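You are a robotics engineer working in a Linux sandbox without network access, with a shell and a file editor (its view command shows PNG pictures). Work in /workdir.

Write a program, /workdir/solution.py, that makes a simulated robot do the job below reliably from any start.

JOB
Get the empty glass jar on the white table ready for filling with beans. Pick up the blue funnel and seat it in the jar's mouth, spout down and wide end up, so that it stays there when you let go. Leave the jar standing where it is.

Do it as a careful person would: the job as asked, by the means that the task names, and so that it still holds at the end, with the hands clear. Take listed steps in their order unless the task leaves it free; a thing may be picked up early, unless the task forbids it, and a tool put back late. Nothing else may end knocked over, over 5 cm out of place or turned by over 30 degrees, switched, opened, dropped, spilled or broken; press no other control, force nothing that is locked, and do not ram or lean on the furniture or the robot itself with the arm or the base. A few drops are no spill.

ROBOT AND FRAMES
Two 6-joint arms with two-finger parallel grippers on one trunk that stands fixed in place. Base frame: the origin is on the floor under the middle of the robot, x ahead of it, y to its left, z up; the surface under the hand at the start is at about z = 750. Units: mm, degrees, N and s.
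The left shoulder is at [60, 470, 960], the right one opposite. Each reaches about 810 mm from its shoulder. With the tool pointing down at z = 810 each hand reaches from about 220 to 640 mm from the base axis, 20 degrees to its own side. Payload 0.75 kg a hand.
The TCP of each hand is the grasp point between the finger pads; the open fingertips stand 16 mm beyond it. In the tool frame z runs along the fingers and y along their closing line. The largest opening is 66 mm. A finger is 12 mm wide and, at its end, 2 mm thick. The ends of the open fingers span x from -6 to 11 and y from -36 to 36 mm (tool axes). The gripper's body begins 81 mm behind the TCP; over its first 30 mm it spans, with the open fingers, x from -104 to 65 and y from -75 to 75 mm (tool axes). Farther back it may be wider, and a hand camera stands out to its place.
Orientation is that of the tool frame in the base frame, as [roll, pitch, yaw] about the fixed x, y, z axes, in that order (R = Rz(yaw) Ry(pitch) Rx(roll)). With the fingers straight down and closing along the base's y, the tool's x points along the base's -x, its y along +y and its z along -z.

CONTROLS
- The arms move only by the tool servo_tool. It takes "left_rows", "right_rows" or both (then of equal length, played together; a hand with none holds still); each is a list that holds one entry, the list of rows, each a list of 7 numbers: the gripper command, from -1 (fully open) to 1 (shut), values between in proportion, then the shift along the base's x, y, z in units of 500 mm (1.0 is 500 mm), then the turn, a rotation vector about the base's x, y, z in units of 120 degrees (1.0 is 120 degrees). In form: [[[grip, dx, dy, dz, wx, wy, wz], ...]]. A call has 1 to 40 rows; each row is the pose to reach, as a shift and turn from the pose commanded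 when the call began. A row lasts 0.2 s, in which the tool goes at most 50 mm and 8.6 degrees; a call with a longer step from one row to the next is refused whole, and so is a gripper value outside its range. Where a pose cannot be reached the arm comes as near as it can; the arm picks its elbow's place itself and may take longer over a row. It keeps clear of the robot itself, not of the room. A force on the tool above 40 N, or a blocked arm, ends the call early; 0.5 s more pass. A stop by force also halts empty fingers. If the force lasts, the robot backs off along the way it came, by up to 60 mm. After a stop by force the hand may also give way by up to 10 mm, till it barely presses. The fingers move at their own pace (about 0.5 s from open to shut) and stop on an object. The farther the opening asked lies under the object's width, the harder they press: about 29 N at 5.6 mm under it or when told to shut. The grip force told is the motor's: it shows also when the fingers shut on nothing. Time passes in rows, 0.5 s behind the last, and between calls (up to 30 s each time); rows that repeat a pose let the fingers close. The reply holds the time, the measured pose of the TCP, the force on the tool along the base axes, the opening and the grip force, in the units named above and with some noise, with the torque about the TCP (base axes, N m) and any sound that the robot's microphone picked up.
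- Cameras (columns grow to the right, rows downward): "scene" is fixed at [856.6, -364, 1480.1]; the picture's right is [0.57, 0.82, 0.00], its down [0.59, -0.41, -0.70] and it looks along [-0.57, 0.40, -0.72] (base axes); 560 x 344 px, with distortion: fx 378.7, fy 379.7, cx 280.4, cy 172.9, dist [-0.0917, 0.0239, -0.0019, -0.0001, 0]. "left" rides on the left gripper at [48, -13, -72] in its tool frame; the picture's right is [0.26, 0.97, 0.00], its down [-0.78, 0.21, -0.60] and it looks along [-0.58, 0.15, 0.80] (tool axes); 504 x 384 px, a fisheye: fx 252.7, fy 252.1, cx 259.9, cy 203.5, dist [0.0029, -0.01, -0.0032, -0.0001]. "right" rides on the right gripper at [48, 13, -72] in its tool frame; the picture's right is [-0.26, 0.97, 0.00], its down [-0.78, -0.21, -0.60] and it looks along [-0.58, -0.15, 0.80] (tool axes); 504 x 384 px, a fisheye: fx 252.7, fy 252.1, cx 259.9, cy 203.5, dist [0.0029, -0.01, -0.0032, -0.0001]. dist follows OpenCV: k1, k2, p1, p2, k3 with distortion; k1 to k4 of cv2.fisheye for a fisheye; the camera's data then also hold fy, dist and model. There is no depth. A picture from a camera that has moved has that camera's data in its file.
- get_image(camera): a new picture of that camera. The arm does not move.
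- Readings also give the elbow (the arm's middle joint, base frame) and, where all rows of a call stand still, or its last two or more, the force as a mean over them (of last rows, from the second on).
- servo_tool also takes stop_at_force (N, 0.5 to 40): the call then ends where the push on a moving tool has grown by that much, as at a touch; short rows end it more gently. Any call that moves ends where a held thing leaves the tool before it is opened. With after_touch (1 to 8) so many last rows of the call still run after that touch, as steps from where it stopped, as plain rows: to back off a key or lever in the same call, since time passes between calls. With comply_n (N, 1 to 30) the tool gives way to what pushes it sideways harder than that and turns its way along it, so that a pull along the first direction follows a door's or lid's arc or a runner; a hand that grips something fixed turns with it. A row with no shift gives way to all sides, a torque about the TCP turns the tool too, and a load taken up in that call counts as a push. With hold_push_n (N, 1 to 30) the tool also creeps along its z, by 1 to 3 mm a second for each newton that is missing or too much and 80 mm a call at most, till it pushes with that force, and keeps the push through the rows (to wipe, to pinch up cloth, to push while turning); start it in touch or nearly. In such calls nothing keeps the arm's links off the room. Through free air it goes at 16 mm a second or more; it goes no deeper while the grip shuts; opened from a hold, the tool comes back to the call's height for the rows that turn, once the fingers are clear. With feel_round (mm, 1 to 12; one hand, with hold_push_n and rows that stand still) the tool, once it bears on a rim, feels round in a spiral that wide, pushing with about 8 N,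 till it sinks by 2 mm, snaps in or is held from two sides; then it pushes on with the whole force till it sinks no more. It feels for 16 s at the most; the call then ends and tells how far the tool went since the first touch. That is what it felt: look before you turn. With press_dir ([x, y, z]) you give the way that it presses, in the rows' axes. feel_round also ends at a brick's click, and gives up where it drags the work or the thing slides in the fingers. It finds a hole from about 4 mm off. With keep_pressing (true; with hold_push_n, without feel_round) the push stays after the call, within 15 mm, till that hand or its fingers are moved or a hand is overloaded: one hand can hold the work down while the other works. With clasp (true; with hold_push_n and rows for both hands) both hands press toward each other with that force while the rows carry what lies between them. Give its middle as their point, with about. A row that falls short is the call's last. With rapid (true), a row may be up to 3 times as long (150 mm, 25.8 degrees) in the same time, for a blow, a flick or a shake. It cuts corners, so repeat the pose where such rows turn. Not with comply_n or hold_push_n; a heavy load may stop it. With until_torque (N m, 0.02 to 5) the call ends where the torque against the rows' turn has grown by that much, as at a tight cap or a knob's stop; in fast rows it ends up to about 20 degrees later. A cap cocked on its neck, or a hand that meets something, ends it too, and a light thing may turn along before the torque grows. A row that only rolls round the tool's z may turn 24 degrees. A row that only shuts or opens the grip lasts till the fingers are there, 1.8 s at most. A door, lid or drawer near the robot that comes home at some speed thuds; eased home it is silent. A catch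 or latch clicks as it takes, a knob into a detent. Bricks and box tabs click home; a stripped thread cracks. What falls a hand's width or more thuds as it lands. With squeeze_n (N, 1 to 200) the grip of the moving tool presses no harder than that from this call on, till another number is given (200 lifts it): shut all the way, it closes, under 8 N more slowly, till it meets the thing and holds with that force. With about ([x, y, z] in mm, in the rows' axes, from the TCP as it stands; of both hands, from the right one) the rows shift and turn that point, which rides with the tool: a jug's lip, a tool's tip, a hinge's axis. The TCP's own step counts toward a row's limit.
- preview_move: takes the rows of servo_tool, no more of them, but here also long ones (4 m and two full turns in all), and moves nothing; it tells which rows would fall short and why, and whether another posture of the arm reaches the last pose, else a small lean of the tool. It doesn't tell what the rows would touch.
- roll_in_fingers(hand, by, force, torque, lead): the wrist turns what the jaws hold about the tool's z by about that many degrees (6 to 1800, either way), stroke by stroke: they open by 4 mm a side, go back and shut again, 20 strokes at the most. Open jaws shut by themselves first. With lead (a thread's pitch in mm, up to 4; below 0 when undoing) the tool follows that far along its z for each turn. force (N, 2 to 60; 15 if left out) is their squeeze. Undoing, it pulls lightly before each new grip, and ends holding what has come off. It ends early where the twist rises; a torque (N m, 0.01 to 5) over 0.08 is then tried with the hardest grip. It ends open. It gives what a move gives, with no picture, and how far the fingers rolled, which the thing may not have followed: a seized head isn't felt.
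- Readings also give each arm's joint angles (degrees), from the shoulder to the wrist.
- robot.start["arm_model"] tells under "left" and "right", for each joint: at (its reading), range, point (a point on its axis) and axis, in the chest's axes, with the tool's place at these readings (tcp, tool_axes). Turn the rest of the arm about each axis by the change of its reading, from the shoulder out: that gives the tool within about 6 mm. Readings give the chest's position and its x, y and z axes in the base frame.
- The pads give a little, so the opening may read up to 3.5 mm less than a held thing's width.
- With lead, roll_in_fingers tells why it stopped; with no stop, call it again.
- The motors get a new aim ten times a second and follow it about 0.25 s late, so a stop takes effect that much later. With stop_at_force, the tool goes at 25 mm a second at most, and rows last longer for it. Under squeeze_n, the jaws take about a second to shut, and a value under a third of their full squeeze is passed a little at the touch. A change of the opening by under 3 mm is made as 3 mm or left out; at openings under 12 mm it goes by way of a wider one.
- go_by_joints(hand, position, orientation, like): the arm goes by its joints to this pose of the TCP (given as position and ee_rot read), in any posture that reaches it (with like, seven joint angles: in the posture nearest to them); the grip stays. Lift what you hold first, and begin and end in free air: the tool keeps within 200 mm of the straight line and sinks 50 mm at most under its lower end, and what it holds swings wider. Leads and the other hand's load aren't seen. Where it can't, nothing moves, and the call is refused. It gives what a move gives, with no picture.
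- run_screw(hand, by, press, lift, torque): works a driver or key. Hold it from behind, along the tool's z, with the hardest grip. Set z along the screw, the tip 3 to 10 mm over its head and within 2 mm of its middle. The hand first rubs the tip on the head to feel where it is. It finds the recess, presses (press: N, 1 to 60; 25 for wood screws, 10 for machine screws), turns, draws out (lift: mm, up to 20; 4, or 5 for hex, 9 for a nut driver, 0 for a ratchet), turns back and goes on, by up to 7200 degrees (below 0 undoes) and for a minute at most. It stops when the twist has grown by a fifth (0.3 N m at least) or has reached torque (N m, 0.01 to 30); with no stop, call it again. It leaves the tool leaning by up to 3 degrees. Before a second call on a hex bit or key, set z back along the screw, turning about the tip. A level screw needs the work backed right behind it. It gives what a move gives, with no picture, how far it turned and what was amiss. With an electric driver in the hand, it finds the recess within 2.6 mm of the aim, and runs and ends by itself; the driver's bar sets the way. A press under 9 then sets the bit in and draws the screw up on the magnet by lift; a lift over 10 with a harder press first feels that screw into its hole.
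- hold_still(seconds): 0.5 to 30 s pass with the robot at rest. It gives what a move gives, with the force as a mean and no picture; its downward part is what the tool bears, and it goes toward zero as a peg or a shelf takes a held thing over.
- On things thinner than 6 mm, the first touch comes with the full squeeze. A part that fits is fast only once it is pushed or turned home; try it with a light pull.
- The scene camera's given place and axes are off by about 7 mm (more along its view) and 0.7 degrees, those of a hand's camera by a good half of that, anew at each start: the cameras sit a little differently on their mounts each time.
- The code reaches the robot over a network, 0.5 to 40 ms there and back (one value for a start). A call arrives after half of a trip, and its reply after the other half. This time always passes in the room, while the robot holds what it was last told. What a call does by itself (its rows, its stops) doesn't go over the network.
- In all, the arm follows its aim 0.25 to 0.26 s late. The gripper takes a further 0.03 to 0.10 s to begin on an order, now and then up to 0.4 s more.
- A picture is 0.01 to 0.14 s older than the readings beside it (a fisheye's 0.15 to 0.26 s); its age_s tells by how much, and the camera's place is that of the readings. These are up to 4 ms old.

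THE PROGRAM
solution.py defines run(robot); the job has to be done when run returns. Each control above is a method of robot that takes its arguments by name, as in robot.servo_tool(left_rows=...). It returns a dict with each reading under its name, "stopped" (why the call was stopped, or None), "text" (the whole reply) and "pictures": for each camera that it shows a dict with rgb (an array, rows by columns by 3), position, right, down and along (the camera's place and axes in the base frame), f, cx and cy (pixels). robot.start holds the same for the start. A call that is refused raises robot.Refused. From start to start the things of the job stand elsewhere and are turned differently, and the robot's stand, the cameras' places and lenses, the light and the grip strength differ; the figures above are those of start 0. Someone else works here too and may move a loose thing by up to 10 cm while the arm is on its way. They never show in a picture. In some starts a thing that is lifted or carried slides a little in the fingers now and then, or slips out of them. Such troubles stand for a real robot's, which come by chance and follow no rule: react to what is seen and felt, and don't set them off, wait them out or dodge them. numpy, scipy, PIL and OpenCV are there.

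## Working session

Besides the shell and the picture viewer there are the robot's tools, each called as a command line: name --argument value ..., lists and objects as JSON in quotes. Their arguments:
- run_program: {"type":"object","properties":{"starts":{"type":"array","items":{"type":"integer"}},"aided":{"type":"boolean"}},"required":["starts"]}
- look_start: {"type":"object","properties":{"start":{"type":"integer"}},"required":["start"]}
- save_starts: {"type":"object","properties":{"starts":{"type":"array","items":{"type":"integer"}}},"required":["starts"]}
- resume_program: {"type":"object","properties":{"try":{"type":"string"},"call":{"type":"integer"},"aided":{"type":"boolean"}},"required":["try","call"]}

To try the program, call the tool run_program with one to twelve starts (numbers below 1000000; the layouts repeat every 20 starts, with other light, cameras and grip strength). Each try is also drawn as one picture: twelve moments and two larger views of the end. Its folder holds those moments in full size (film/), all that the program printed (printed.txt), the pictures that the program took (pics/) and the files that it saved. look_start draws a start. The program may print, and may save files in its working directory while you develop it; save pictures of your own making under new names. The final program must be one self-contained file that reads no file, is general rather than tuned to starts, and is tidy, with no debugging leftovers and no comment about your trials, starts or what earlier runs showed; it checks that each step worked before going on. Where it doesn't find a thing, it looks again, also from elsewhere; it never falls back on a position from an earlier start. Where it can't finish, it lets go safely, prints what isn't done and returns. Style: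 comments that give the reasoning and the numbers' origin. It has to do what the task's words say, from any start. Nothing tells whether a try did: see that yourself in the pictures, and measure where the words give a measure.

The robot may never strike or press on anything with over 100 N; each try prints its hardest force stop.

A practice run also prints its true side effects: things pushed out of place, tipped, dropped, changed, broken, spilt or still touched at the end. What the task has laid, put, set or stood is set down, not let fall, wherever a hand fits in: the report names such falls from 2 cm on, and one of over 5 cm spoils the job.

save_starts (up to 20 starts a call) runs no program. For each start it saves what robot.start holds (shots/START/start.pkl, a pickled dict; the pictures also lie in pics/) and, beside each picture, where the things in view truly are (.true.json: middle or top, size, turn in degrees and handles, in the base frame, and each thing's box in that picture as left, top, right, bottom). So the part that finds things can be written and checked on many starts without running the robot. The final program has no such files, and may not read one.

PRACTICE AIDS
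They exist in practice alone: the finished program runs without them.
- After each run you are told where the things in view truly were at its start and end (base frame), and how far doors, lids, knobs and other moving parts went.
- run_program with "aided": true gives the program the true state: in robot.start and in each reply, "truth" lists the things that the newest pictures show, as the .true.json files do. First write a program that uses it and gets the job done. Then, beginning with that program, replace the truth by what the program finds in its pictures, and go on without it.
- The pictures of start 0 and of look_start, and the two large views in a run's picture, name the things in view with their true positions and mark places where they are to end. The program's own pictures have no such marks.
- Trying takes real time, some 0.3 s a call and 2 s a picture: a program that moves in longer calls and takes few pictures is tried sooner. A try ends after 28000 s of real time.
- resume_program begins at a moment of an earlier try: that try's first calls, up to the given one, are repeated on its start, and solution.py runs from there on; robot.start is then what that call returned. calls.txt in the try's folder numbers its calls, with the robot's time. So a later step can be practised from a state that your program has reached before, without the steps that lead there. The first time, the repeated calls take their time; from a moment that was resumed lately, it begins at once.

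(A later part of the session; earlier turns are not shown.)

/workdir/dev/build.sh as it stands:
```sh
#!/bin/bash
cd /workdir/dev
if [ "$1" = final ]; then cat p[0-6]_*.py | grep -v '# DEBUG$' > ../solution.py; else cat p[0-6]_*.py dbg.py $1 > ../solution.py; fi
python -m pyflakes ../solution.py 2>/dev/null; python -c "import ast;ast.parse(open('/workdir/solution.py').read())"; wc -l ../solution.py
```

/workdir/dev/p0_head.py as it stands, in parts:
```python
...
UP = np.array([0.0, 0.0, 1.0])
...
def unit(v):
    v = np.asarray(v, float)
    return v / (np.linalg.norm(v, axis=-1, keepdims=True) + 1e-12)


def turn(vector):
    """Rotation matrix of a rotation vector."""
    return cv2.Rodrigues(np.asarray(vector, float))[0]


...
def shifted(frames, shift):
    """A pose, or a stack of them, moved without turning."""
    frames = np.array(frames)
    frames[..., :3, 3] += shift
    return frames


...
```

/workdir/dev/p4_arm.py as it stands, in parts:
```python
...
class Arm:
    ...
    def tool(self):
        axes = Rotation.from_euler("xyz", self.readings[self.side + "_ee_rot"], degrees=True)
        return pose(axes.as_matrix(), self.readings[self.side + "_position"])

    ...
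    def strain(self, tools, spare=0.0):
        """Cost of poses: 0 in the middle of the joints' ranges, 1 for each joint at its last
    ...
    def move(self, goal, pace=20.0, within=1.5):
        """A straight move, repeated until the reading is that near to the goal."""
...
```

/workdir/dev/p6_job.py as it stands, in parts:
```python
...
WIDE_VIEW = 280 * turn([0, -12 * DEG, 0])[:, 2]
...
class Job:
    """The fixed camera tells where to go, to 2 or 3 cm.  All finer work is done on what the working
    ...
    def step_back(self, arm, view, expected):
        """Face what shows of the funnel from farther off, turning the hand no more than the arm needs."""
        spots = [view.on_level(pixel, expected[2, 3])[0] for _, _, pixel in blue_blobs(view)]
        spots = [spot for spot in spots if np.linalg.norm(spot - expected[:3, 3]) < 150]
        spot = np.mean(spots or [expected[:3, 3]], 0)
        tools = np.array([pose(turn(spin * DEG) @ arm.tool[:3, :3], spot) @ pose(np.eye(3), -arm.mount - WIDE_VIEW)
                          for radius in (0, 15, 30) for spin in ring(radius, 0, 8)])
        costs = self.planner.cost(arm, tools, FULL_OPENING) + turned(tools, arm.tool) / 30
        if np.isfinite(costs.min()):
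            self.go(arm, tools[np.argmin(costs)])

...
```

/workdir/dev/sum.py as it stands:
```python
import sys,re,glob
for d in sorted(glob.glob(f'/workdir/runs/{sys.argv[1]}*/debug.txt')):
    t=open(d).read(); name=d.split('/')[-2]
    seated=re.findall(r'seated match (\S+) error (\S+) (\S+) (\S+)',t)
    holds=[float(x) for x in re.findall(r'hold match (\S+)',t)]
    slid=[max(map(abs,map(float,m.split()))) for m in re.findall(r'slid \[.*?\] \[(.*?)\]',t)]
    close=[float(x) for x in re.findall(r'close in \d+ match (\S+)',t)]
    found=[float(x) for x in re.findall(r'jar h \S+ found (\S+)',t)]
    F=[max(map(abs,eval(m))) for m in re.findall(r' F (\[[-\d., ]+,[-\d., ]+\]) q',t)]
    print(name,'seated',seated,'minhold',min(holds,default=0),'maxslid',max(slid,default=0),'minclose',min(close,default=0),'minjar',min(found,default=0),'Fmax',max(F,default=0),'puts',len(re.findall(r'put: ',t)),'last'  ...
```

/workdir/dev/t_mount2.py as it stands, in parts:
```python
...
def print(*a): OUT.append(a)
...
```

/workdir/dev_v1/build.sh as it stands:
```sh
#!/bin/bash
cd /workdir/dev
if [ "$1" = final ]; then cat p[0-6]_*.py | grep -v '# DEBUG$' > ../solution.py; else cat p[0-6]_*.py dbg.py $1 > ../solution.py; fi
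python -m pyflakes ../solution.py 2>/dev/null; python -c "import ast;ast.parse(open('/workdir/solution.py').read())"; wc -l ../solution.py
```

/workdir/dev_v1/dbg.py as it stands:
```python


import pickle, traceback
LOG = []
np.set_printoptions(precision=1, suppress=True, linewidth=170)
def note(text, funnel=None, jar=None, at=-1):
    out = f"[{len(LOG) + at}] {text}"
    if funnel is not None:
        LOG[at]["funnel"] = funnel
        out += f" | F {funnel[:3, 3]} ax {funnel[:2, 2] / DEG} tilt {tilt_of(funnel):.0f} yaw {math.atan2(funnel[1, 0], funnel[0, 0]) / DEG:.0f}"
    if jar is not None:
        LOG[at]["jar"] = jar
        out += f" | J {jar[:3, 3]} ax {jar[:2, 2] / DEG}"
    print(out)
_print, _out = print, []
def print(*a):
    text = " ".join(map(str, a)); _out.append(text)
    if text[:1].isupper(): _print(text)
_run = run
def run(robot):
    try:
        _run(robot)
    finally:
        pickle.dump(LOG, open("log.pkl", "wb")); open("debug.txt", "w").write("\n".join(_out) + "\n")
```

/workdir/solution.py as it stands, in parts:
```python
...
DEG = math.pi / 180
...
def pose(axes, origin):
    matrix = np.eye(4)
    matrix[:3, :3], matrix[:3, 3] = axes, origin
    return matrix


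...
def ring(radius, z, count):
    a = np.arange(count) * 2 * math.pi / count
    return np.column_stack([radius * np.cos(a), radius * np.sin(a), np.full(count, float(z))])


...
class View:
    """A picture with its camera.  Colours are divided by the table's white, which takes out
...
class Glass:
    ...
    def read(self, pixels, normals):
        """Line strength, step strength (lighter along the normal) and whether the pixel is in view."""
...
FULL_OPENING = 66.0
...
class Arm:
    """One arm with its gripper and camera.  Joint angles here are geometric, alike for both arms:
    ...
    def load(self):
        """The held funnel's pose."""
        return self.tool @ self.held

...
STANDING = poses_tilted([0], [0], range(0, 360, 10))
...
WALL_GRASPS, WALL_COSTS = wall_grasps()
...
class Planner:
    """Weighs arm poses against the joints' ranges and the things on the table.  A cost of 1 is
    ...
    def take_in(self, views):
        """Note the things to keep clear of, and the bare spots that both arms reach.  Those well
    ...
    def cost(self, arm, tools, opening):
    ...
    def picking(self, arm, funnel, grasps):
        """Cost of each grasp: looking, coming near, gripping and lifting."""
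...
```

```bash
cd /workdir; cat > dev/x_bias2.py <<'EOF'

_sight, DONE = Job.sight_funnel, []
def sight(self, arm, expected):
    if not DONE:
        DONE.append(1)
        rng = np.random.default_rng(int(abs(expected[0, 3]) * 1000))
        way = turn(UP * rng.choice([0, 0, 0, 0.7, -0.7, 2.2, -2.2])) @ unit(-arm.tool[:3, 0] * [1, 1, 0])
        shift = way * rng.uniform(70, 100)
        if not np.isfinite(arm.strain(shifted(arm.tool, shift), spare=0.2)):
            shift = -shift
        print("Bias", shift)
        arm.move(shifted(arm.tool, shift), within=6)
        expected = shifted(expected, shift)
    return _sight(self, arm, expected)
Job.sight_funnel = sight
EOF
dev/build.sh x_bias2.py
```

```text
1397 ../solution.py
```

run_program --starts '[112,113,114,115,116,117,118,119,122,125]' --aided true

```text
start 112: the program ran to its end; ended at 61 s after 54 calls; force stops 0; side effects: none; picture: runs/025_start112/film.png
truly, at the start (base frame, mm): funnel middle [502.0, 185.0, 786.0], turned 1.0 degrees; glass jar middle [391.0, 62.0, 806.0], turned -96.0 degrees
truly, at the end (base frame, mm): funnel middle [386.0, 61.0, 856.0], turned 7.0 degrees; jar top [391.0, 62.0, 756.0], turned -96.0 degrees; sponge middle [365.0, 566.0, 766.0]; bowl middle [525.0, 565.0, 779.0], turned -90.0 degrees; glass stopper middle [552.0, -413.0, 772.0], turned -90.0 degrees; flour scoop middle [242.0, -745.0, 771.0], turned -10.0 degrees; kitchen scale middle [469.0, -746.0, 759.0], turned -92.0 degrees; kitchen scale tare button middle [382.0, -798.0, 769.0], slid to -0.0 (shut 0.0, open 2.0)
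truly, parts that move: kitchen scale tare button slides from 0 (shut) to 2 (open) mm: -0 at the start, -0 to -0 on the way, -0 at the end
Bias [71.1 54.8  0. ]
The funnel sits in the jar's mouth.

start 113: the program ran to its end; ended at 123 s after 104 calls; force stops 0; side effects: none; picture: runs/025_start113/film.png
truly, at the start (base frame, mm): funnel middle [528.0, 327.0, 786.0], turned -82.0 degrees; jar top [411.0, -55.0, 756.0], turned -63.0 degrees; glass jar middle [411.0, -55.0, 806.0], turned -63.0 degrees; bowl middle [475.0, 615.0, 779.0], turned -90.0 degrees; sponge middle [315.0, 616.0, 766.0]; bowl middle [602.0, 37.0, 779.0], turned -90.0 degrees
truly, at the end (base frame, mm): funnel middle [416.0, -55.0, 856.0], turned 174.0 degrees; jar top [411.0, -55.0, 756.0], turned -63.0 degrees; sponge middle [315.0, 616.0, 766.0]; glass stopper middle [502.0, -363.0, 772.0], turned -90.0 degrees; bowl middle [475.0, 615.0, 779.0], turned -90.0 degrees; flour scoop middle [192.0, -695.0, 771.0], turned -10.0 degrees; kitchen scale middle [419.0, -696.0, 759.0], turned -92.0 degrees; kitchen scale tare button middle [331.0, -748.0, 769.0], slid to -0.0 (shut 0.0, open 2.0)
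truly, parts that move: kitchen scale tare button slides from 0 (shut) to 2 (open) mm: -0 at the start, -0 to -0 on the way, -0 at the end
Bias [  0.  -77.8   0. ]
Looking again: the funnel is not where it was a moment ago
The funnel sits in the jar's mouth.

start 114: the program ran to its end; ended at 108 s after 97 calls; force stops 0; side effects: none; picture: runs/025_start114/film.png
truly, at the start (base frame, mm): funnel middle [455.0, 88.0, 786.0], turned 132.0 degrees; jar top [339.0, -217.0, 756.0], turned -53.0 degrees; glass jar middle [339.0, -217.0, 806.0], turned -53.0 degrees; bowl middle [569.0, -135.0, 779.0], turned -90.0 degrees
truly, at the end (base frame, mm): funnel middle [339.0, -221.0, 856.0], turned 124.0 degrees; sponge middle [415.0, 566.0, 766.0]; glass jar middle [339.0, -217.0, 806.0], turned -53.0 degrees; flour scoop middle [292.0, -745.0, 771.0], turned -10.0 degrees; bowl middle [575.0, 565.0, 779.0], turned -90.0 degrees; glass stopper middle [602.0, -413.0, 772.0], turned -90.0 degrees
Bias [ 43.1 -62.1   0. ]
The funnel sits in the jar's mouth.

start 115: the program ran to its end; ended at 56 s after 50 calls; force stops 0; side effects: none; picture: runs/025_start115/film.png
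truly, at the start (base frame, mm): funnel middle [275.0, 33.0, 786.0], turned -154.0 degrees; jar top [273.0, -184.0, 756.0], turned -126.0 degrees; glass jar middle [273.0, -184.0, 806.0], turned -126.0 degrees; bowl middle [470.0, -185.0, 779.0], turned -90.0 degrees; glass stopper middle [552.0, -463.0, 772.0], turned -90.0 degrees
truly, at the end (base frame, mm): funnel middle [277.0, -182.0, 856.0], turned -153.0 degrees; jar top [272.0, -184.0, 756.0], turned -126.0 degrees; sponge middle [365.0, 516.0, 766.0]; bowl middle [525.0, 515.0, 779.0], turned -90.0 degrees; glass stopper middle [552.0, -463.0, 772.0], turned -90.0 degrees; glass jar middle [272.0, -184.0, 806.0], turned -126.0 degrees; bowl middle [470.0, -185.0, 779.0], turned -90.0 degrees; flour scoop middle [242.0, -795.0, 771.0], turned -10.0 degrees
Bias [49.6 57.1  0. ]
The funnel sits in the jar's mouth.

start 116: the program ran to its end; ended at 111 s after 105 calls; force stops 0; side effects: none; picture: runs/025_start116/film.png
truly, at the start (base frame, mm): funnel middle [455.0, 133.0, 786.0], turned -91.0 degrees; jar top [407.0, -256.0, 756.0], turned -61.0 degrees; glass jar middle [407.0, -256.0, 806.0], turned -61.0 degrees; glass stopper middle [502.0, -413.0, 772.0], turned -90.0 degrees; bowl middle [602.0, -203.0, 779.0], turned -90.0 degrees
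truly, at the end (base frame, mm): funnel middle [407.0, -253.0, 856.0], turned -97.0 degrees; glass stopper middle [502.0, -413.0, 772.0], turned -90.0 degrees; glass jar middle [407.0, -256.0, 806.0], turned -61.0 degrees; flour scoop middle [192.0, -745.0, 771.0], turned -10.0 degrees; kitchen scale middle [419.0, -746.0, 759.0], turned -92.0 degrees; kitchen scale tare button middle [332.0, -798.0, 769.0], slid to -0.0 (shut 0.0, open 2.0)
truly, parts that move: kitchen scale tare button slides from 0 (shut) to 2 (open) mm: -0 at the start, -0 to -0 on the way, -0 at the end
Bias [ 44.4 -67.5   0. ]
The funnel sits in the jar's mouth.

start 117: the program ran to its end; ended at 58 s after 53 calls; force stops 0; side effects: none; picture: runs/025_start117/film.png
truly, at the start (base frame, mm): funnel middle [302.0, 118.0, 786.0], turned 164.0 degrees; jar top [386.0, -156.0, 756.0], turned -130.0 degrees; glass jar middle [386.0, -156.0, 806.0], turned -130.0 degrees; bowl middle [586.0, -135.0, 779.0], turned -90.0 degrees
truly, at the end (base frame, mm): funnel middle [390.0, -159.0, 856.0], turned 147.0 degrees; sponge middle [415.0, 566.0, 766.0]; bowl middle [575.0, 565.0, 779.0], turned -90.0 degrees; flour scoop middle [292.0, -745.0, 771.0], turned -10.0 degrees; glass jar middle [386.0, -156.0, 806.0], turned -130.0 degrees; glass stopper middle [602.0, -413.0, 772.0], turned -90.0 degrees
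Bias [ 59.2 -45.    0. ]
The funnel sits in the jar's mouth.

start 118: the program ran to its end; ended at 120 s after 104 calls; force stops 0; side effects: none; picture: runs/025_start118/film.png
truly, at the start (base frame, mm): funnel middle [255.0, 14.0, 777.0], turned -94.0 degrees; glass jar middle [336.0, -168.0, 806.0], turned 145.0 degrees; glass stopper middle [552.0, -413.0, 772.0], turned -90.0 degrees; bowl middle [522.0, -135.0, 779.0], turned -90.0 degrees
truly, at the end (base frame, mm): funnel middle [337.0, -165.0, 856.0], turned -107.0 degrees; glass stopper middle [552.0, -413.0, 772.0], turned -90.0 degrees; glass jar middle [336.0, -168.0, 806.0], turned 145.0 degrees; flour scoop middle [242.0, -745.0, 771.0], turned -10.0 degrees; kitchen scale middle [469.0, -746.0, 759.0], turned -92.0 degrees; kitchen scale tare button middle [381.0, -798.0, 769.0], slid to -0.0 (shut 0.0, open 2.0)
truly, parts that move: kitchen scale tare button slides from 0 (shut) to 2 (open) mm: -0 at the start, -0 to -0 on the way, -0 at the end
Bias [ 50.4 -61.7   0. ]
The funnel sits in the jar's mouth.

start 119: the program ran to its end; ended at 61 s after 55 calls; force stops 0; side effects: none; picture: runs/025_start119/film.png
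truly, at the start (base frame, mm): funnel middle [347.0, -103.0, 786.0], turned 112.0 degrees; jar top [377.0, -273.0, 756.0], turned -129.0 degrees; glass jar middle [377.0, -273.0, 806.0], turned -129.0 degrees; bowl middle [475.0, 565.0, 779.0], turned -90.0 degrees; sponge middle [315.0, 566.0, 766.0]; glass stopper middle [502.0, -413.0, 772.0], turned -90.0 degrees; bowl middle [602.0, -269.0, 779.0], turned -90.0 degrees
truly, at the end (base frame, mm): funnel middle [379.0, -277.0, 856.0], turned 112.0 degrees; sponge middle [315.0, 566.0, 766.0]; glass jar middle [377.0, -273.0, 806.0], turned -129.0 degrees; bowl middle [475.0, 565.0, 779.0], turned -90.0 degrees; glass stopper middle [502.0, -413.0, 772.0], turned -90.0 degrees; flour scoop middle [192.0, -745.0, 771.0], turned -10.0 degrees; kitchen scale middle [419.0, -746.0, 759.0], turned -92.0 degrees; kitchen scale tare button middle [331.0, -798.0, 769.0], slid to -0.0 (shut 0.0, open 2.0)
truly, parts that move: kitchen scale tare button slides from 0 (shut) to 2 (open) mm: -0 at the start, -0 to -0 on the way, -0 at the end
Bias [-25.9  81.3   0. ]
The funnel sits in the jar's mouth.

start 122: the program ran to its end; ended at 141 s after 116 calls; force stops 0; side effects: none; picture: runs/025_start122/film.png
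truly, at the start (base frame, mm): funnel middle [604.0, 269.0, 786.0], turned 165.0 degrees; sponge middle [415.0, 566.0, 766.0]; glass jar middle [508.0, -117.0, 806.0], turned -85.0 degrees; bowl middle [575.0, 565.0, 779.0], turned -90.0 degrees
truly, at the end (base frame, mm): funnel middle [510.0, -121.0, 855.0], turned 120.0 degrees; sponge middle [415.0, 566.0, 766.0]; flour scoop middle [292.0, -745.0, 771.0], turned -10.0 degrees; bowl middle [575.0, 565.0, 779.0], turned -90.0 degrees; glass stopper middle [602.0, -413.0, 772.0], turned -90.0 degrees
Bias [-85.8 -12.6   0. ]
Looking again: the funnel is not where it was a moment ago
The funnel sits in the jar's mouth.

start 125: the program ran to its end; ended at 64 s after 53 calls; force stops 0; side effects: none; picture: runs/025_start125/film.png
truly, at the start (base frame, mm): funnel middle [422.0, 243.0, 786.0], turned -44.0 degrees; glass jar middle [456.0, 10.0, 806.0], turned -29.0 degrees; sponge middle [415.0, 566.0, 766.0]
truly, at the end (base frame, mm): funnel middle [451.0, 11.0, 855.0], turned -9.0 degrees; jar top [456.0, 10.0, 756.0], turned -29.0 degrees; flour scoop middle [292.0, -745.0, 771.0], turned -10.0 degrees; bowl middle [575.0, 565.0, 779.0], turned -90.0 degrees; glass stopper middle [602.0, -413.0, 772.0], turned -90.0 degrees
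Bias [ 77.3 -11.4   0. ]
The funnel sits in the jar's mouth.
```

```bash
cd /workdir; grep -E "CUT OFF|WIDER" runs/025_*/debug.txt | cut -c6-200; python dev/sum.py 025
```

```text
025_start112/debug.txt:[3] CUT OFF, followed with match 0.00, moved [0. 0.] | F [572.4 246.8 815.6] ax [1.9 0.7] tilt 2 yaw -0
025_start112/debug.txt:[5] WIDER True | F [511.2 177.2 822.9] ax [-1.2  1.7] tilt 2 yaw 5
025_start114/debug.txt:[3] CUT OFF, followed with match 0.74, moved [64.6  2.3] | F [454.6  84.9 815.7] ax [-0.5 -0.3] tilt 1 yaw 134
025_start115/debug.txt:[3] CUT OFF, followed with match 0.85, moved [64.   4.4] | F [274.4  31.4 812.9] ax [-0.3 -1.9] tilt 2 yaw -151
025_start116/debug.txt:[3] CUT OFF, followed with match 0.06, moved [45.7 11.1] | F [488.1  89.7 804.9] ax [ 4.  -0.5] tilt 4 yaw -101
025_start116/debug.txt:[5] WIDER True | F [462.6 142.1 812.8] ax [-1.  -3.7] tilt 4 yaw -92
025_start117/debug.txt:[3] CUT OFF, followed with match 0.00, moved [24.6 12.1] | F [374.5  55.5 825.8] ax [-0.1  0.3] tilt 0 yaw 150
025_start117/debug.txt:[5] WIDER True | F [314.7 115.1 819.8] ax [-4.5  1.6] tilt 5 yaw 164
025_start119/debug.txt:[3] CUT OFF, followed with match 0.00, moved [31.4  6. ] | F [319.5 -17.5 837.6] ax [-0.4  2.6] tilt 3 yaw 108
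025_start119/debug.txt:[5] WIDER True | F [337.7 -90.7 824.2] ax [ 1.9 -1.8] tilt 3 yaw 111
025_start125/debug.txt:[3] CUT OFF, followed with match 0.00, moved [17.   5.7] | F [513.8 207.5 820. ] ax [ 0.3 -0. ] tilt 0 yaw -51
025_start125/debug.txt:[5] WIDER True | F [419.6 241.9 814.9] ax [1.6 0.1] tilt 2 yaw -46
025_start112 seated [('0.87', '0.9', '2.1', '-2.2')] minhold 0.84 maxslid 4.8 minclose 0.91 minjar 0.5 Fmax 19.8 puts 4 last
025_start113 seated [('0.89', '0.1', '1.9', '-0.4')] minhold 0.76 maxslid 6.6 minclose 0.03 minjar 0.41 Fmax 20.4 puts 11 last
025_start114 seated [('0.80', '4.5', '5.2', '-3.5')] minhold 0.85 maxslid 4.0 minclose 0.83 minjar 0.53 Fmax 27.1 puts 12 last
025_start115 seated [('0.88', '2.7', '1.1', '2.0')] minhold 0.78 maxslid 4.0 minclose 0.87 minjar 0.47 Fmax 26.8 puts 5 last
025_start116 seated [('0.69', '3.2', '1.6', '-3.2')] minhold 0.79 maxslid 2.7 minclose 0.81 minjar 0.52 Fmax 22.9 puts 14 last
025_start117 seated [('0.86', '1.4', '3.7', '-2.0')] minhold 0.7 maxslid 7.7 minclose 0.78 minjar 0.47 Fmax 22.5 puts 5 last
025_start118 seated [('0.64', '1.0', '3.2', '-1.3')] minhold 0.82 maxslid 2.5 minclose 0.8 minjar 0.43 Fmax 23.4 puts 14 last
025_start119 seated [('0.80', '1.0', '2.5', '-1.3')] minhold 0.79 maxslid 3.2 minclose 0.89 minjar 0.45 Fmax 23.3 puts 5 last
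025_start122 seated [('0.84', '0.6', '1.3', '-2.0')] minhold 0.8 maxslid 3.7 minclose 0.0 minjar 0.5 Fmax 23.9 puts 12 last
025_start125 seated [('0.88', '0.9', '3.2', '0.1')] minhold 0.72 maxslid 5.4 minclose 0.86 minjar 0.48 Fmax 20.7 puts 4 last
```

```bash
cd /workdir; python - <<'EOF'
f='dev/p6_job.py'; s=open(f).read()
old=s[s.index("        tools = np.array([pose(turn(spin * DEG) @ arm.tool[:3, :3], spot)"):s.index("        costs = self.planner.cost(arm, tools, FULL_OPENING)")]
new='''        spins = np.vstack([ring(degrees * DEG, 0, 8) for degrees in (0, 15, 30)])
        axes = [turn(spin) @ arm.tool[:3, :3] for spin in spins]
        tools = np.array([pose(each, spot - each @ (arm.mount + WIDE_VIEW)) for each in axes])
'''
s=s.replace(old,new)
open(f,'w').write(s)
EOF
dev/build.sh final; awk 'length>111 {print FILENAME": "FNR": "length}' solution.py; cat dev/t_cover.py | head -40; grep -h "truly, at the start" -r runs/*/printed.txt 2>/dev/null | head -2; ls shots | head -30; nproc
```

```text
1325 ../solution.py
import sys; sys.argv=['x']
exec(open('show.py').read().split("if __name__")[0])
ims=[]
for run,i in (('007_start8',3),('007_start8',5),('007_start8',19),('007_start10',3),('007_start10',5),('007_start10',17)):
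    e=load(run)[i]; v=getview(e); im=np.clip(v.rgb[:,:,::-1]*230,0,255).astype(np.uint8).copy()
    S=[(18,-7,9,-3,4),(-10,-25,16,-3,28),(-45,-40,28,-3,50)]
    sol=[np.array([(x,side*(e['opening']/2+y),z) for z,x0,x1,y0,y1 in S for x in (x0,x1) for y in (y0,y1)]) for side in(-1,1)]
    m=silhouette(v,sol,e['tool']).astype(np.uint8)
    cv2.drawContours(im,cv2.findContours(m,cv2.RETR_EXTERNAL,cv2.CHAIN_APPROX_NONE)[0],-1,(0,0,255),1); ims.append(im)
sheet(ims,'/workdir/v/z.png',3,0.8)
0
1
10
11
12
13
14
15
16
17
18
19
2
20
21
22
23
24
25
26
27
28
29
3
30
31
32
33
34
35
2
```

```bash
cd /workdir; cat > dev/t_reach.py <<'EOF'
import pickle,types,sys,json,glob
exec(open('/workdir/solution.py').read())
start=pickle.load(open('/workdir/shots/2/start.pkl','rb'))
robot=types.SimpleNamespace(start=start)
arms=[Arm(robot,s,dict(start)) for s in ('left','right')]
P=Planner(arms); P.jar=pose(np.eye(3),[420,-150,862]); P.clutter=cKDTree([(-1e4,0)])
print('worst-yaw best picking cost (min over arms) for a standing funnel')
ys=range(-300,481,60)
print('    x '+' '.join(f'{y:5d}' for y in ys))
for x in range(200,761,40):
    row=[]
    for y in ys:
        w=max(min((P.picking(a,shifted(STANDING[k],[x,y,0]),WALL_GRASPS)+WALL_COSTS).min() for a in arms) for k in range(0,18,2))
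        row.append(f'{w:5.1f}')
    print(f'{x:5d} '+' '.join(row))
for i in range(20):
    t=json.load(open(sorted(glob.glob(f'/workdir/shots/{i}/pics/*scene*.true.json'))[0]))
    t=t if isinstance(t,list) else t.get('things',t)
    print(i,[(e['name'],e.get('centre')) for e in t if e['name'] in('funnel','glass jar')])
EOF
python dev/t_reach.py
```

```text
worst-yaw best picking cost (min over arms) for a standing funnel
    x  -300  -240  -180  -120   -60     0    60   120   180   240   300   360   420   480
  200   0.4   0.3   0.3   0.3   0.4   0.4   0.3   0.3   0.3   0.3   0.4   0.4   0.4   0.5
  240   0.1   0.1   0.1   0.1   0.2   0.0   0.0   0.0   0.1   0.1   0.1   0.1   0.2   0.2
  280   0.1   0.1   0.3   0.3   0.1   0.0   0.0   0.0   0.1   0.1   0.1   0.1   0.0   0.1
  320   0.0   0.1   0.1   0.1   0.1   0.0   0.0   0.0   0.0   0.0   0.0   0.0   0.0   0.0
  360   0.1   0.1   1.1   0.9   0.1   0.0   0.0   0.0   0.0   0.0   0.0   0.0   0.0   0.0
  400   0.1   0.1   inf   inf   0.3   0.0   0.0   0.0   0.0   0.0   0.0   0.0   0.0   0.0
  440   0.1   0.1   inf   inf   0.6   0.2   0.0   0.0   0.0   0.0   0.0   0.0   0.0   0.0
  480   0.1   0.1   1.3   inf   0.9   0.4   0.1   0.0   0.0   0.0   0.0   0.0   0.0   0.0
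  520   0.0   0.1   0.3   0.9   1.4   0.8   0.2   0.0   0.0   0.0   0.0   0.0   0.0   0.0
  560   0.0   0.1   0.3   0.9   1.3   1.3   0.5   0.2   0.0   0.0   0.0   0.0   0.0   0.0
  600   0.0   0.2   0.3   0.9   3.6   2.3   1.2   0.5   0.2   0.1   0.0   0.0   0.0   0.0
  640   0.2   0.3   0.6   1.4   3.0   inf   3.0   1.4   0.6   0.3   0.2   0.1   0.0   0.1
  680   0.5   0.9   1.5   inf   inf   inf   inf   3.6   1.5   0.9   0.5   0.4   0.3   0.2
  720   1.4   1.7   3.4   inf   inf   inf   inf   inf   3.4   1.7   1.4   1.2   0.9   0.9
  760   inf   inf   inf   inf   inf   inf   inf   inf   inf   inf   inf   3.3   2.0   1.8
0 [('funnel', [512.0, 107.0, 786.0]), ('glass jar', [482.0, -170.0, 806.0])]
1 [('funnel', [345.0, 0.0, 786.0]), ('glass jar', [410.0, -179.0, 806.0])]
2 [('funnel', [604.0, 269.0, 786.0]), ('glass jar', [508.0, -117.0, 806.0])]
3 [('funnel', [347.0, 102.0, 786.0]), ('glass jar', [425.0, -140.0, 806.0])]
4 [('funnel', [314.0, 214.0, 786.0]), ('glass jar', [399.0, -41.0, 806.0])]
5 [('funnel', [422.0, 243.0, 786.0]), ('glass jar', [456.0, 10.0, 806.0])]
6 [('funnel', [563.0, 96.0, 786.0]), ('glass jar', [478.0, -139.0, 806.0])]
7 [('funnel', [551.0, 139.0, 786.0]), ('glass jar', [561.0, -65.0, 806.0])]
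8 [('funnel', [339.0, 252.0, 786.0]), ('glass jar', [443.0, 112.0, 806.0])]
9 [('funnel', [471.0, -45.0, 786.0]), ('glass jar', [347.0, -227.0, 806.0])]
10 [('funnel', [301.0, -101.0, 786.0]), ('glass jar', [437.0, -174.0, 806.0])]
11 [('funnel', [445.0, 36.0, 786.0]), ('glass jar', [363.0, -179.0, 806.0])]
12 [('funnel', [502.0, 185.0, 786.0]), ('glass jar', [391.0, 62.0, 806.0])]
13 [('funnel', [528.0, 327.0, 786.0]), ('glass jar', [411.0, -55.0, 806.0])]
14 [('funnel', [455.0, 88.0, 786.0]), ('glass jar', [339.0, -217.0, 806.0])]
15 [('funnel', [275.0, 33.0, 786.0]), ('glass jar', [273.0, -184.0, 806.0])]
16 [('funnel', [455.0, 133.0, 786.0]), ('glass jar', [407.0, -256.0, 806.0])]
17 [('funnel', [302.0, 118.0, 786.0]), ('glass jar', [386.0, -156.0, 806.0])]
18 [('funnel', [255.0, 14.0, 777.0]), ('glass jar', [336.0, -168.0, 806.0])]
19 [('funnel', [347.0, -103.0, 786.0]), ('glass jar', [377.0, -273.0, 806.0])]
```

```bash
cd /workdir; cat > dev/t_reach2.py <<'EOF'
import pickle,types,sys,json,glob
exec(open('/workdir/solution.py').read())
for i in range(20):
    start=pickle.load(open(f'/workdir/shots/{i}/start.pkl','rb'))
    robot=types.SimpleNamespace(start=start)
    arms=[Arm(robot,s,dict(start)) for s in ('left','right')]
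    t=json.load(open(sorted(glob.glob(f'/workdir/shots/{i}/pics/*scene*.true.json'))[0]))
    t=t if isinstance(t,list) else t.get('things',t)
    T={e['name']:e for e in t}
    P=Planner(arms); P.jar=pose(np.eye(3),[*T['glass jar']['centre'][:2],862]); P.take_in([View(start['pictures']['scene'])])
    c=T['funnel']['centre']; yaw=T['funnel']['yaw']
    if c[2]<780: continue
    out=[]
    for r in (100,120):
        row=[]
        for d in ring(r,0,16):
            f=shifted(pose(turn(UP*yaw*DEG),[0,0,822]),[c[0]+d[0],c[1]+d[1],0])
            if np.linalg.norm(f[:2,3]-P.jar[:2,3])<100: row.append('  jar'); continue
            row.append('%5.1f'%min((P.picking(a,f,WALL_GRASPS)+WALL_COSTS).min() for a in arms))
        out.append(' '.join(row))
    if 'inf' in ''.join(out) or max(float(v) for v in ' '.join(out).split() if v!='jar')>1.5: print(i,c,yaw); print('\n'.join(out))
EOF
python dev/t_reach2.py
```

```text
2 [604.0, 269.0, 786.0] 165.0
  0.9   0.8   0.3   0.1   0.0   0.0   0.0   0.0   0.0   0.0   0.0   0.0   0.2   0.5   0.9   1.0
  1.4   0.9   0.4   0.1   0.0   0.0   0.0   0.0   0.0   0.0   0.0   0.0   0.2   0.8   1.2   1.6
6 [563.0, 96.0, 786.0] -66.0
  1.6   1.0   0.4   0.1   0.0   0.0   0.0   0.0   0.0   0.0   0.2   0.6   1.2   1.7   2.2   2.1
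  2.2   1.4   0.5   0.1   0.0   0.0   0.0   0.0   0.0   0.0   0.2   0.8   1.5   3.0   3.6   3.5
7 [551.0, 139.0, 786.0] -74.0
  0.9   0.5   0.2   0.0   0.0   0.0   0.0   0.0   0.0   0.0   0.0   0.2   0.5   0.9   1.2   1.2
  1.3   0.7   0.2   0.0   0.0   0.0   0.0   0.0   0.0   0.0   0.0   0.2   jar   jar   1.6   1.6
15 [275.0, 33.0, 786.0] -154.0
  0.0   0.0   0.0   0.0   0.0   0.0   0.0   0.4   0.7   0.4   0.4   0.0   0.0   0.0   0.0   0.0
  0.0   0.0   0.0   0.0   0.0   0.0   0.2   1.3   inf   1.3   0.6   0.1   jar   0.0   0.0   0.0
```

```bash
cd /workdir; dev/build.sh final; grep -c -i 'debug\|pickle\|truth\|note(' solution.py; md5sum solution.py; cp solution.py dev/final_v4.py; sed -n '/    def line_up/,/    def close_in/p' solution.py
```

```text
1325 ../solution.py
0
52ed0f25bb23d20a5bf5b26b03666794  solution.py
    def line_up(self, funnel):
        """Bring a hand before the best grasp, as judged from that hand's own view of the funnel,
        which may have been moved while the arm was on its way."""
        busy = None
        for _ in range(5):
            choice = self.planner.choose(funnel, busy)
            if choice is None:
                raise Trouble("no grasp of the funnel is within reach")
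            arm, grasp, _ = choice
            post = stood_off(funnel, grasp, FIRST_LOOK)
            if arm is busy and np.less(apart(arm.tool, post), (60, 30)).all():
                return *choice, funnel
            self.go(arm, post)
            busy, seen = arm, self.sight_funnel(arm, funnel)
            if seen is None:
                self.planner.failed.append(funnel @ grasp)      # so that the next look is from elsewhere
                raise Trouble("the funnel is not where it was seen")
            funnel = seen
        self.planner.failed.append(funnel @ grasp)
        raise Trouble("the funnel is somewhere else at each look")

    def sight_funnel(self, arm, expected):
        """The funnel as the hand's camera shows it, or None.  Cut off by a finger or the picture's edge,
        it can only be followed from a pose that is nearly right; else it takes a wider view."""
        view = arm.look()
        funnel = find_funnel(view, [self.scene()], self.planner.jar)
        if funnel is None:
            funnel, match = track_funnel(view, expected, NEAR_TRUST)
            if match < 0.6:
                self.step_back(arm, view, expected)
                view = arm.look()
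                funnel = find_funnel(view, [self.scene()], self.planner.jar)
        # The jar is measured too, where it is near enough to be in the hand's way.
        middle = self.planner.jar[:2, 3]
        if funnel is not None and np.linalg.norm(funnel[:2, 3] - middle) < 220:
            jar = find_jar(view, middle - 50, middle + 50)
            self.planner.jar = self.planner.jar if jar is None else jar
        return funnel

    def step_back(self, arm, view, expected):
        """Face what shows of the funnel from farther off, turning the hand no more than the arm needs."""
        spots = [view.on_level(pixel, expected[2, 3])[0] for _, _, pixel in blue_blobs(view)]
        spots = [spot for spot in spots if np.linalg.norm(spot - expected[:3, 3]) < 150]
        spot = np.mean(spots or [expected[:3, 3]], 0)
        spins = np.vstack([ring(degrees * DEG, 0, 8) for degrees in (0, 15, 30)])
        axes = [turn(spin) @ arm.tool[:3, :3] for spin in spins]
        tools = np.array([pose(each, spot - each @ (arm.mount + WIDE_VIEW)) for each in axes])
        costs = self.planner.cost(arm, tools, FULL_OPENING) + turned(tools, arm.tool) / 30
        if np.isfinite(costs.min()):
            self.go(arm, tools[np.argmin(costs)])

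    def close_in(self, arm, funnel, grasp, distance, near):
```

run_program --starts '[157,158,159,160,161,162,163,164,165,166,167,168]' --aided false

```text
start 157: the program ran to its end; ended at 54 s after 51 calls; force stops 0; side effects: none; picture: runs/026_start157/film.png
truly, at the start (base frame, mm): funnel middle [302.0, 118.0, 786.0], turned 164.0 degrees; jar top [386.0, -156.0, 756.0], turned -130.0 degrees; glass jar middle [386.0, -156.0, 806.0], turned -130.0 degrees; bowl middle [586.0, -135.0, 779.0], turned -90.0 degrees
truly, at the end (base frame, mm): funnel middle [390.0, -160.0, 856.0], turned 128.0 degrees; sponge middle [415.0, 566.0, 766.0]; flour scoop middle [292.0, -745.0, 771.0], turned -10.0 degrees; bowl middle [575.0, 565.0, 779.0], turned -90.0 degrees; glass jar middle [386.0, -156.0, 806.0], turned -130.0 degrees; glass stopper middle [602.0, -413.0, 772.0], turned -90.0 degrees
The funnel sits in the jar's mouth.

start 158: the program ran to its end; ended at 112 s after 108 calls; force stops 0; side effects: none; picture: runs/026_start158/film.png
truly, at the start (base frame, mm): funnel middle [255.0, 14.0, 777.0], turned -94.0 degrees; jar top [336.0, -168.0, 756.0], turned 145.0 degrees; glass jar middle [336.0, -168.0, 806.0], turned 145.0 degrees; bowl middle [522.0, -135.0, 779.0], turned -90.0 degrees; glass stopper middle [552.0, -413.0, 772.0], turned -90.0 degrees
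truly, at the end (base frame, mm): funnel middle [338.0, -164.0, 856.0], turned -117.0 degrees; jar top [336.0, -168.0, 756.0], turned 145.0 degrees; glass stopper middle [552.0, -413.0, 772.0], turned -90.0 degrees; flour scoop middle [242.0, -745.0, 771.0], turned -10.0 degrees; glass jar middle [336.0, -168.0, 806.0], turned 145.0 degrees; kitchen scale middle [469.0, -746.0, 759.0], turned -92.0 degrees; kitchen scale tare button middle [382.0, -798.0, 769.0], slid to -0.0 (shut 0.0, open 2.0)
truly, parts that move: kitchen scale tare button slides from 0 (shut) to 2 (open) mm: -0 at the start, -0 to -0 on the way, -0 at the end
The funnel sits in the jar's mouth.

start 159: the program ran to its end; ended at 69 s after 58 calls; force stops 0; side effects: none; picture: runs/026_start159/film.png
truly, at the start (base frame, mm): funnel middle [347.0, -103.0, 786.0], turned 112.0 degrees; glass jar middle [377.0, -273.0, 806.0], turned -129.0 degrees; bowl middle [475.0, 565.0, 779.0], turned -90.0 degrees; sponge middle [315.0, 566.0, 766.0]; glass stopper middle [502.0, -413.0, 772.0], turned -90.0 degrees
truly, at the end (base frame, mm): funnel middle [379.0, -277.0, 856.0], turned 113.0 degrees; sponge middle [315.0, 566.0, 766.0]; glass jar middle [377.0, -273.0, 806.0], turned -129.0 degrees; bowl middle [475.0, 565.0, 779.0], turned -90.0 degrees; glass stopper middle [502.0, -413.0, 772.0], turned -90.0 degrees; flour scoop middle [192.0, -745.0, 771.0], turned -10.0 degrees; kitchen scale middle [419.0, -746.0, 759.0], turned -92.0 degrees; kitchen scale tare button middle [332.0, -798.0, 769.0], slid to -0.0 (shut 0.0, open 2.0)
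truly, parts that move: kitchen scale tare button slides from 0 (shut) to 2 (open) mm: -0 at the start, -0 to -0 on the way, -0 at the end
Looking again: the funnel is not where it was a moment ago
The funnel sits in the jar's mouth.

start 160: the program ran to its end; ended at 106 s after 98 calls; force stops 0; side effects: none; picture: runs/026_start160/film.png
truly, at the start (base frame, mm): funnel middle [512.0, 107.0, 786.0], turned -13.0 degrees; glass jar middle [482.0, -170.0, 806.0], turned 25.0 degrees; bowl middle [652.0, -222.0, 779.0], turned -90.0 degrees
truly, at the end (base frame, mm): funnel middle [476.0, -169.0, 856.0], turned -10.0 degrees; sponge middle [365.0, 566.0, 766.0]; bowl middle [525.0, 565.0, 779.0], turned -90.0 degrees; glass stopper middle [552.0, -413.0, 772.0], turned -90.0 degrees; flour scoop middle [242.0, -745.0, 771.0], turned -10.0 degrees; kitchen scale middle [469.0, -746.0, 759.0], turned -92.0 degrees; glass jar middle [482.0, -170.0, 806.0], turned 25.0 degrees
truly, parts that move: kitchen scale tare button slides from 0 (shut) to 2 (open) mm: -0 at the start, -0 to -0 on the way, -0 at the end
The funnel sits in the jar's mouth.

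start 161: the program ran to its end; ended at 67 s after 58 calls; force stops 0; side effects: none; picture: runs/026_start161/film.png
truly, at the start (base frame, mm): funnel middle [345.0, 0.0, 786.0], turned 61.0 degrees; glass jar middle [410.0, -179.0, 806.0], turned -139.0 degrees
truly, at the end (base frame, mm): funnel middle [408.0, -181.0, 855.0], turned 61.0 degrees; sponge middle [365.0, 516.0, 766.0]; bowl middle [525.0, 515.0, 779.0], turned -90.0 degrees; glass stopper middle [552.0, -463.0, 772.0], turned -90.0 degrees; glass jar middle [410.0, -179.0, 806.0], turned -139.0 degrees
Looking again: the funnel is not where it was a moment ago
The funnel sits in the jar's mouth.

start 162: the program ran to its end; ended at 192 s after 141 calls; force stops 0; side effects: none; picture: runs/026_start162/film.png
truly, at the start (base frame, mm): funnel middle [604.0, 269.0, 786.0], turned 165.0 degrees; sponge middle [415.0, 566.0, 766.0]; glass jar middle [508.0, -117.0, 806.0], turned -85.0 degrees; bowl middle [575.0, 565.0, 779.0], turned -90.0 degrees
truly, at the end (base frame, mm): funnel middle [510.0, -121.0, 855.0], turned 93.0 degrees; sponge middle [415.0, 566.0, 766.0]; bowl middle [575.0, 565.0, 779.0], turned -90.0 degrees; flour scoop middle [292.0, -745.0, 771.0], turned -10.0 degrees; glass stopper middle [602.0, -413.0, 772.0], turned -90.0 degrees
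Looking again: the funnel is not where it was a moment ago
Looking again: the left arm was stopped: stopped in row 8 (left hand): the held thing left the tool; the commanded pose is now the measured one
Looking again: the funnel is not in the fingers
The funnel sits in the jar's mouth.

start 163: the program ran to its end; ended at 47 s after 43 calls; force stops 0; side effects: none; picture: runs/026_start163/film.png
truly, at the start (base frame, mm): funnel middle [347.0, 102.0, 786.0], turned -156.0 degrees; glass jar middle [425.0, -140.0, 806.0], turned 68.0 degrees; glass stopper middle [502.0, -413.0, 772.0], turned -90.0 degrees
truly, at the end (base frame, mm): funnel middle [429.0, -140.0, 855.0], turned -180.0 degrees; sponge middle [315.0, 566.0, 766.0]; bowl middle [475.0, 565.0, 779.0], turned -90.0 degrees; glass stopper middle [502.0, -413.0, 772.0], turned -90.0 degrees; flour scoop middle [192.0, -745.0, 771.0], turned -10.0 degrees; kitchen scale middle [419.0, -746.0, 759.0], turned -92.0 degrees; glass jar middle [425.0, -140.0, 806.0], turned 68.0 degrees; kitchen scale tare button middle [332.0, -798.0, 769.0], slid to -0.0 (shut 0.0, open 2.0)
truly, parts that move: kitchen scale tare button slides from 0 (shut) to 2 (open) mm: -0 at the start, -0 to -0 on the way, -0 at the end
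The funnel sits in the jar's mouth.

start 164: the program ran to its end; ended at 54 s after 48 calls; force stops 0; side effects: none; picture: runs/026_start164/film.png
truly, at the start (base frame, mm): funnel middle [313.0, 214.0, 786.0], turned 175.0 degrees; jar top [399.0, -41.0, 756.0], turned 48.0 degrees; glass jar middle [399.0, -41.0, 806.0], turned 48.0 degrees; bowl middle [475.0, 515.0, 779.0], turned -90.0 degrees; sponge middle [315.0, 516.0, 766.0]; bowl middle [602.0, -32.0, 779.0], turned -90.0 degrees
truly, at the end (base frame, mm): funnel middle [398.0, -45.0, 856.0], turned 88.0 degrees; jar top [399.0, -41.0, 756.0], turned 48.0 degrees; sponge middle [315.0, 516.0, 766.0]; bowl middle [475.0, 515.0, 779.0], turned -90.0 degrees; glass stopper middle [502.0, -463.0, 772.0], turned -90.0 degrees
The funnel sits in the jar's mouth.

start 165: the program ran to its end; ended at 55 s after 48 calls; force stops 0; side effects: none; picture: runs/026_start165/film.png
truly, at the start (base frame, mm): funnel middle [422.0, 243.0, 786.0], turned -44.0 degrees; glass jar middle [456.0, 10.0, 806.0], turned -29.0 degrees; sponge middle [415.0, 566.0, 766.0]; bowl middle [575.0, 565.0, 779.0], turned -90.0 degrees
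truly, at the end (base frame, mm): funnel middle [452.0, 9.0, 855.0], turned -9.0 degrees; jar top [456.0, 10.0, 756.0], turned -29.0 degrees; sponge middle [415.0, 566.0, 766.0]; flour scoop middle [292.0, -745.0, 771.0], turned -10.0 degrees; bowl middle [575.0, 565.0, 779.0], turned -90.0 degrees; glass stopper middle [602.0, -413.0, 772.0], turned -90.0 degrees
The funnel sits in the jar's mouth.

start 166: the program ran to its end; ended at 144 s after 120 calls; force stops 0; side effects: none; picture: runs/026_start166/film.png
truly, at the start (base frame, mm): funnel middle [563.0, 96.0, 786.0], turned -66.0 degrees; sponge middle [315.0, 566.0, 766.0]; bowl middle [475.0, 565.0, 779.0], turned -90.0 degrees; glass jar middle [478.0, -139.0, 806.0], turned -177.0 degrees
truly, at the end (base frame, mm): funnel middle [476.0, -136.0, 855.0], turned -62.0 degrees; jar top [478.0, -139.0, 756.0], turned -177.0 degrees; sponge middle [315.0, 566.0, 766.0]; bowl middle [475.0, 565.0, 779.0], turned -90.0 degrees; glass stopper middle [502.0, -413.0, 772.0], turned -90.0 degrees; flour scoop middle [192.0, -745.0, 771.0], turned -10.0 degrees; kitchen scale middle [419.0, -746.0, 759.0], turned -92.0 degrees
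truly, parts that move: kitchen scale tare button slides from 0 (shut) to 2 (open) mm: -0 at the start, -0 to -0 on the way, -0 at the end
Looking again: the funnel is not where it was a moment ago
The funnel sits in the jar's mouth.

start 167: the program ran to its end; ended at 106 s after 95 calls; force stops 0; side effects: none; picture: runs/026_start167/film.png
truly, at the start (base frame, mm): funnel middle [551.0, 139.0, 786.0], turned -74.0 degrees; glass jar middle [561.0, -65.0, 806.0], turned 91.0 degrees
truly, at the end (base frame, mm): funnel middle [563.0, -59.0, 856.0], turned -96.0 degrees; sponge middle [365.0, 566.0, 766.0]; bowl middle [525.0, 565.0, 779.0], turned -90.0 degrees; glass stopper middle [552.0, -413.0, 772.0], turned -90.0 degrees; flour scoop middle [242.0, -745.0, 771.0], turned -10.0 degrees
truly, parts that move: kitchen scale tare button slides from 0 (shut) to 2 (open) mm: -0 at the start, -0 to -0 on the way, -0 at the end
The funnel sits in the jar's mouth.

start 168: the program ran to its end; ended at 53 s after 50 calls; force stops 0; side effects: none; picture: runs/026_start168/film.png
truly, at the start (base frame, mm): funnel middle [339.0, 252.0, 786.0], turned -1.0 degrees; jar top [443.0, 112.0, 756.0], turned 60.0 degrees; glass stopper middle [502.0, -463.0, 772.0], turned -90.0 degrees; sponge middle [315.0, 516.0, 766.0]; kitchen scale middle [419.0, -796.0, 759.0], turned -92.0 degrees; bowl middle [475.0, 515.0, 779.0], turned -90.0 degrees
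truly, at the end (base frame, mm): funnel middle [439.0, 112.0, 855.0], turned -10.0 degrees; jar top [443.0, 112.0, 756.0], turned 60.0 degrees; sponge middle [315.0, 516.0, 766.0]; bowl middle [475.0, 515.0, 779.0], turned -90.0 degrees; glass stopper middle [502.0, -463.0, 772.0], turned -90.0 degrees
The funnel sits in the jar's mouth.
```

```bash
cd /workdir; md5sum solution.py dev/final_v4.py runs/026_start162/solution.py; cat runs/026_start162/printed.txt; ls runs/026_start162/pics/*.png | xargs -n1 basename | tr '\n' ' '; echo; sed -n 15,60p runs/026_start162/calls.txt | tr '\n' ';'
```

```text
52ed0f25bb23d20a5bf5b26b03666794  solution.py
52ed0f25bb23d20a5bf5b26b03666794  dev/final_v4.py
52ed0f25bb23d20a5bf5b26b03666794  runs/026_start162/solution.py
Looking again: the funnel is not where it was a moment ago
Looking again: the left arm was stopped: stopped in row 8 (left hand): the held thing left the tool; the commanded pose is now the measured one
Looking again: the funnel is not in the fingers
The funnel sits in the jar's mouth.
000_left.png 000_right.png 000_scene.png 001_scene.png 002_left.png 003_right.png 009_left.png 010_scene.png 014_left.png 017_left.png 023_scene.png 024_left.png 025_right.png 028_scene.png 029_left.png 030_right.png 034_left.png 035_scene.png 040_left.png 041_scene.png 044_left.png 047_left.png 052_left.png 056_left.png 058_left.png 060_left.png 065_left.png 067_scene.png 068_left.png 069_right.png 073_left.png 074_scene.png 078_left.png 081_left.png 083_left.png 085_left.png 088_left.png 092_left.png 094_left.png 096_left.png 098_left.png 101_left.png 103_left.png 105_left.png 107_left.png 113_scene.png 114_left.png 115_right.png 120_right.png 121_scene.png 124_right.png 126_right.png 129_right.png 131_right.png 133_right.png 138_right.png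 140_right.png 143_right.png 145_right.png 147_right.png 149_right.png 152_right.png 154_right.png 156_right.png 159_right.png 161_scene.png 
15 24.1 s servo_tool;16 25.9 s servo_tool;17 27.0 s servo_tool;18 28.3 s servo_tool;19 28.4 s get_image;20 28.4 s get_image;21 28.5 s get_image;22 38.8 s servo_tool;23 38.8 s get_image;24 38.9 s get_image;25 39.0 s get_image;26 47.7 s servo_tool;27 48.6 s servo_tool;28 48.7 s get_image;29 48.7 s get_image;30 62.1 s servo_tool;31 63.6 s servo_tool;32 64.9 s servo_tool;33 65.0 s get_image;34 65.0 s get_image;35 68.3 s servo_tool;36 69.6 s servo_tool;37 69.7 s get_image;38 71.3 s servo_tool;39 71.3 s get_image;40 73.0 s servo_tool;41 74.0 s servo_tool;42 74.9 s servo_tool;43 75.8 s servo_tool;44 75.8 s get_image;45 77.1 s servo_tool;46 78.1 s servo_tool;47 78.1 s get_image;48 79.2 s servo_tool;49 79.2 s get_image;50 80.9 s servo_tool;51 80.9 s get_image;52 83.7 s servo_tool;53 85.0 s servo_tool;54 86.0 s servo_tool;55 86.0 s get_image;56 88.6 s servo_tool;57 88.6 s get_image;58 88.7 s get_image;59 88.8 s get_image;60 100.4 s servo_tool;
```

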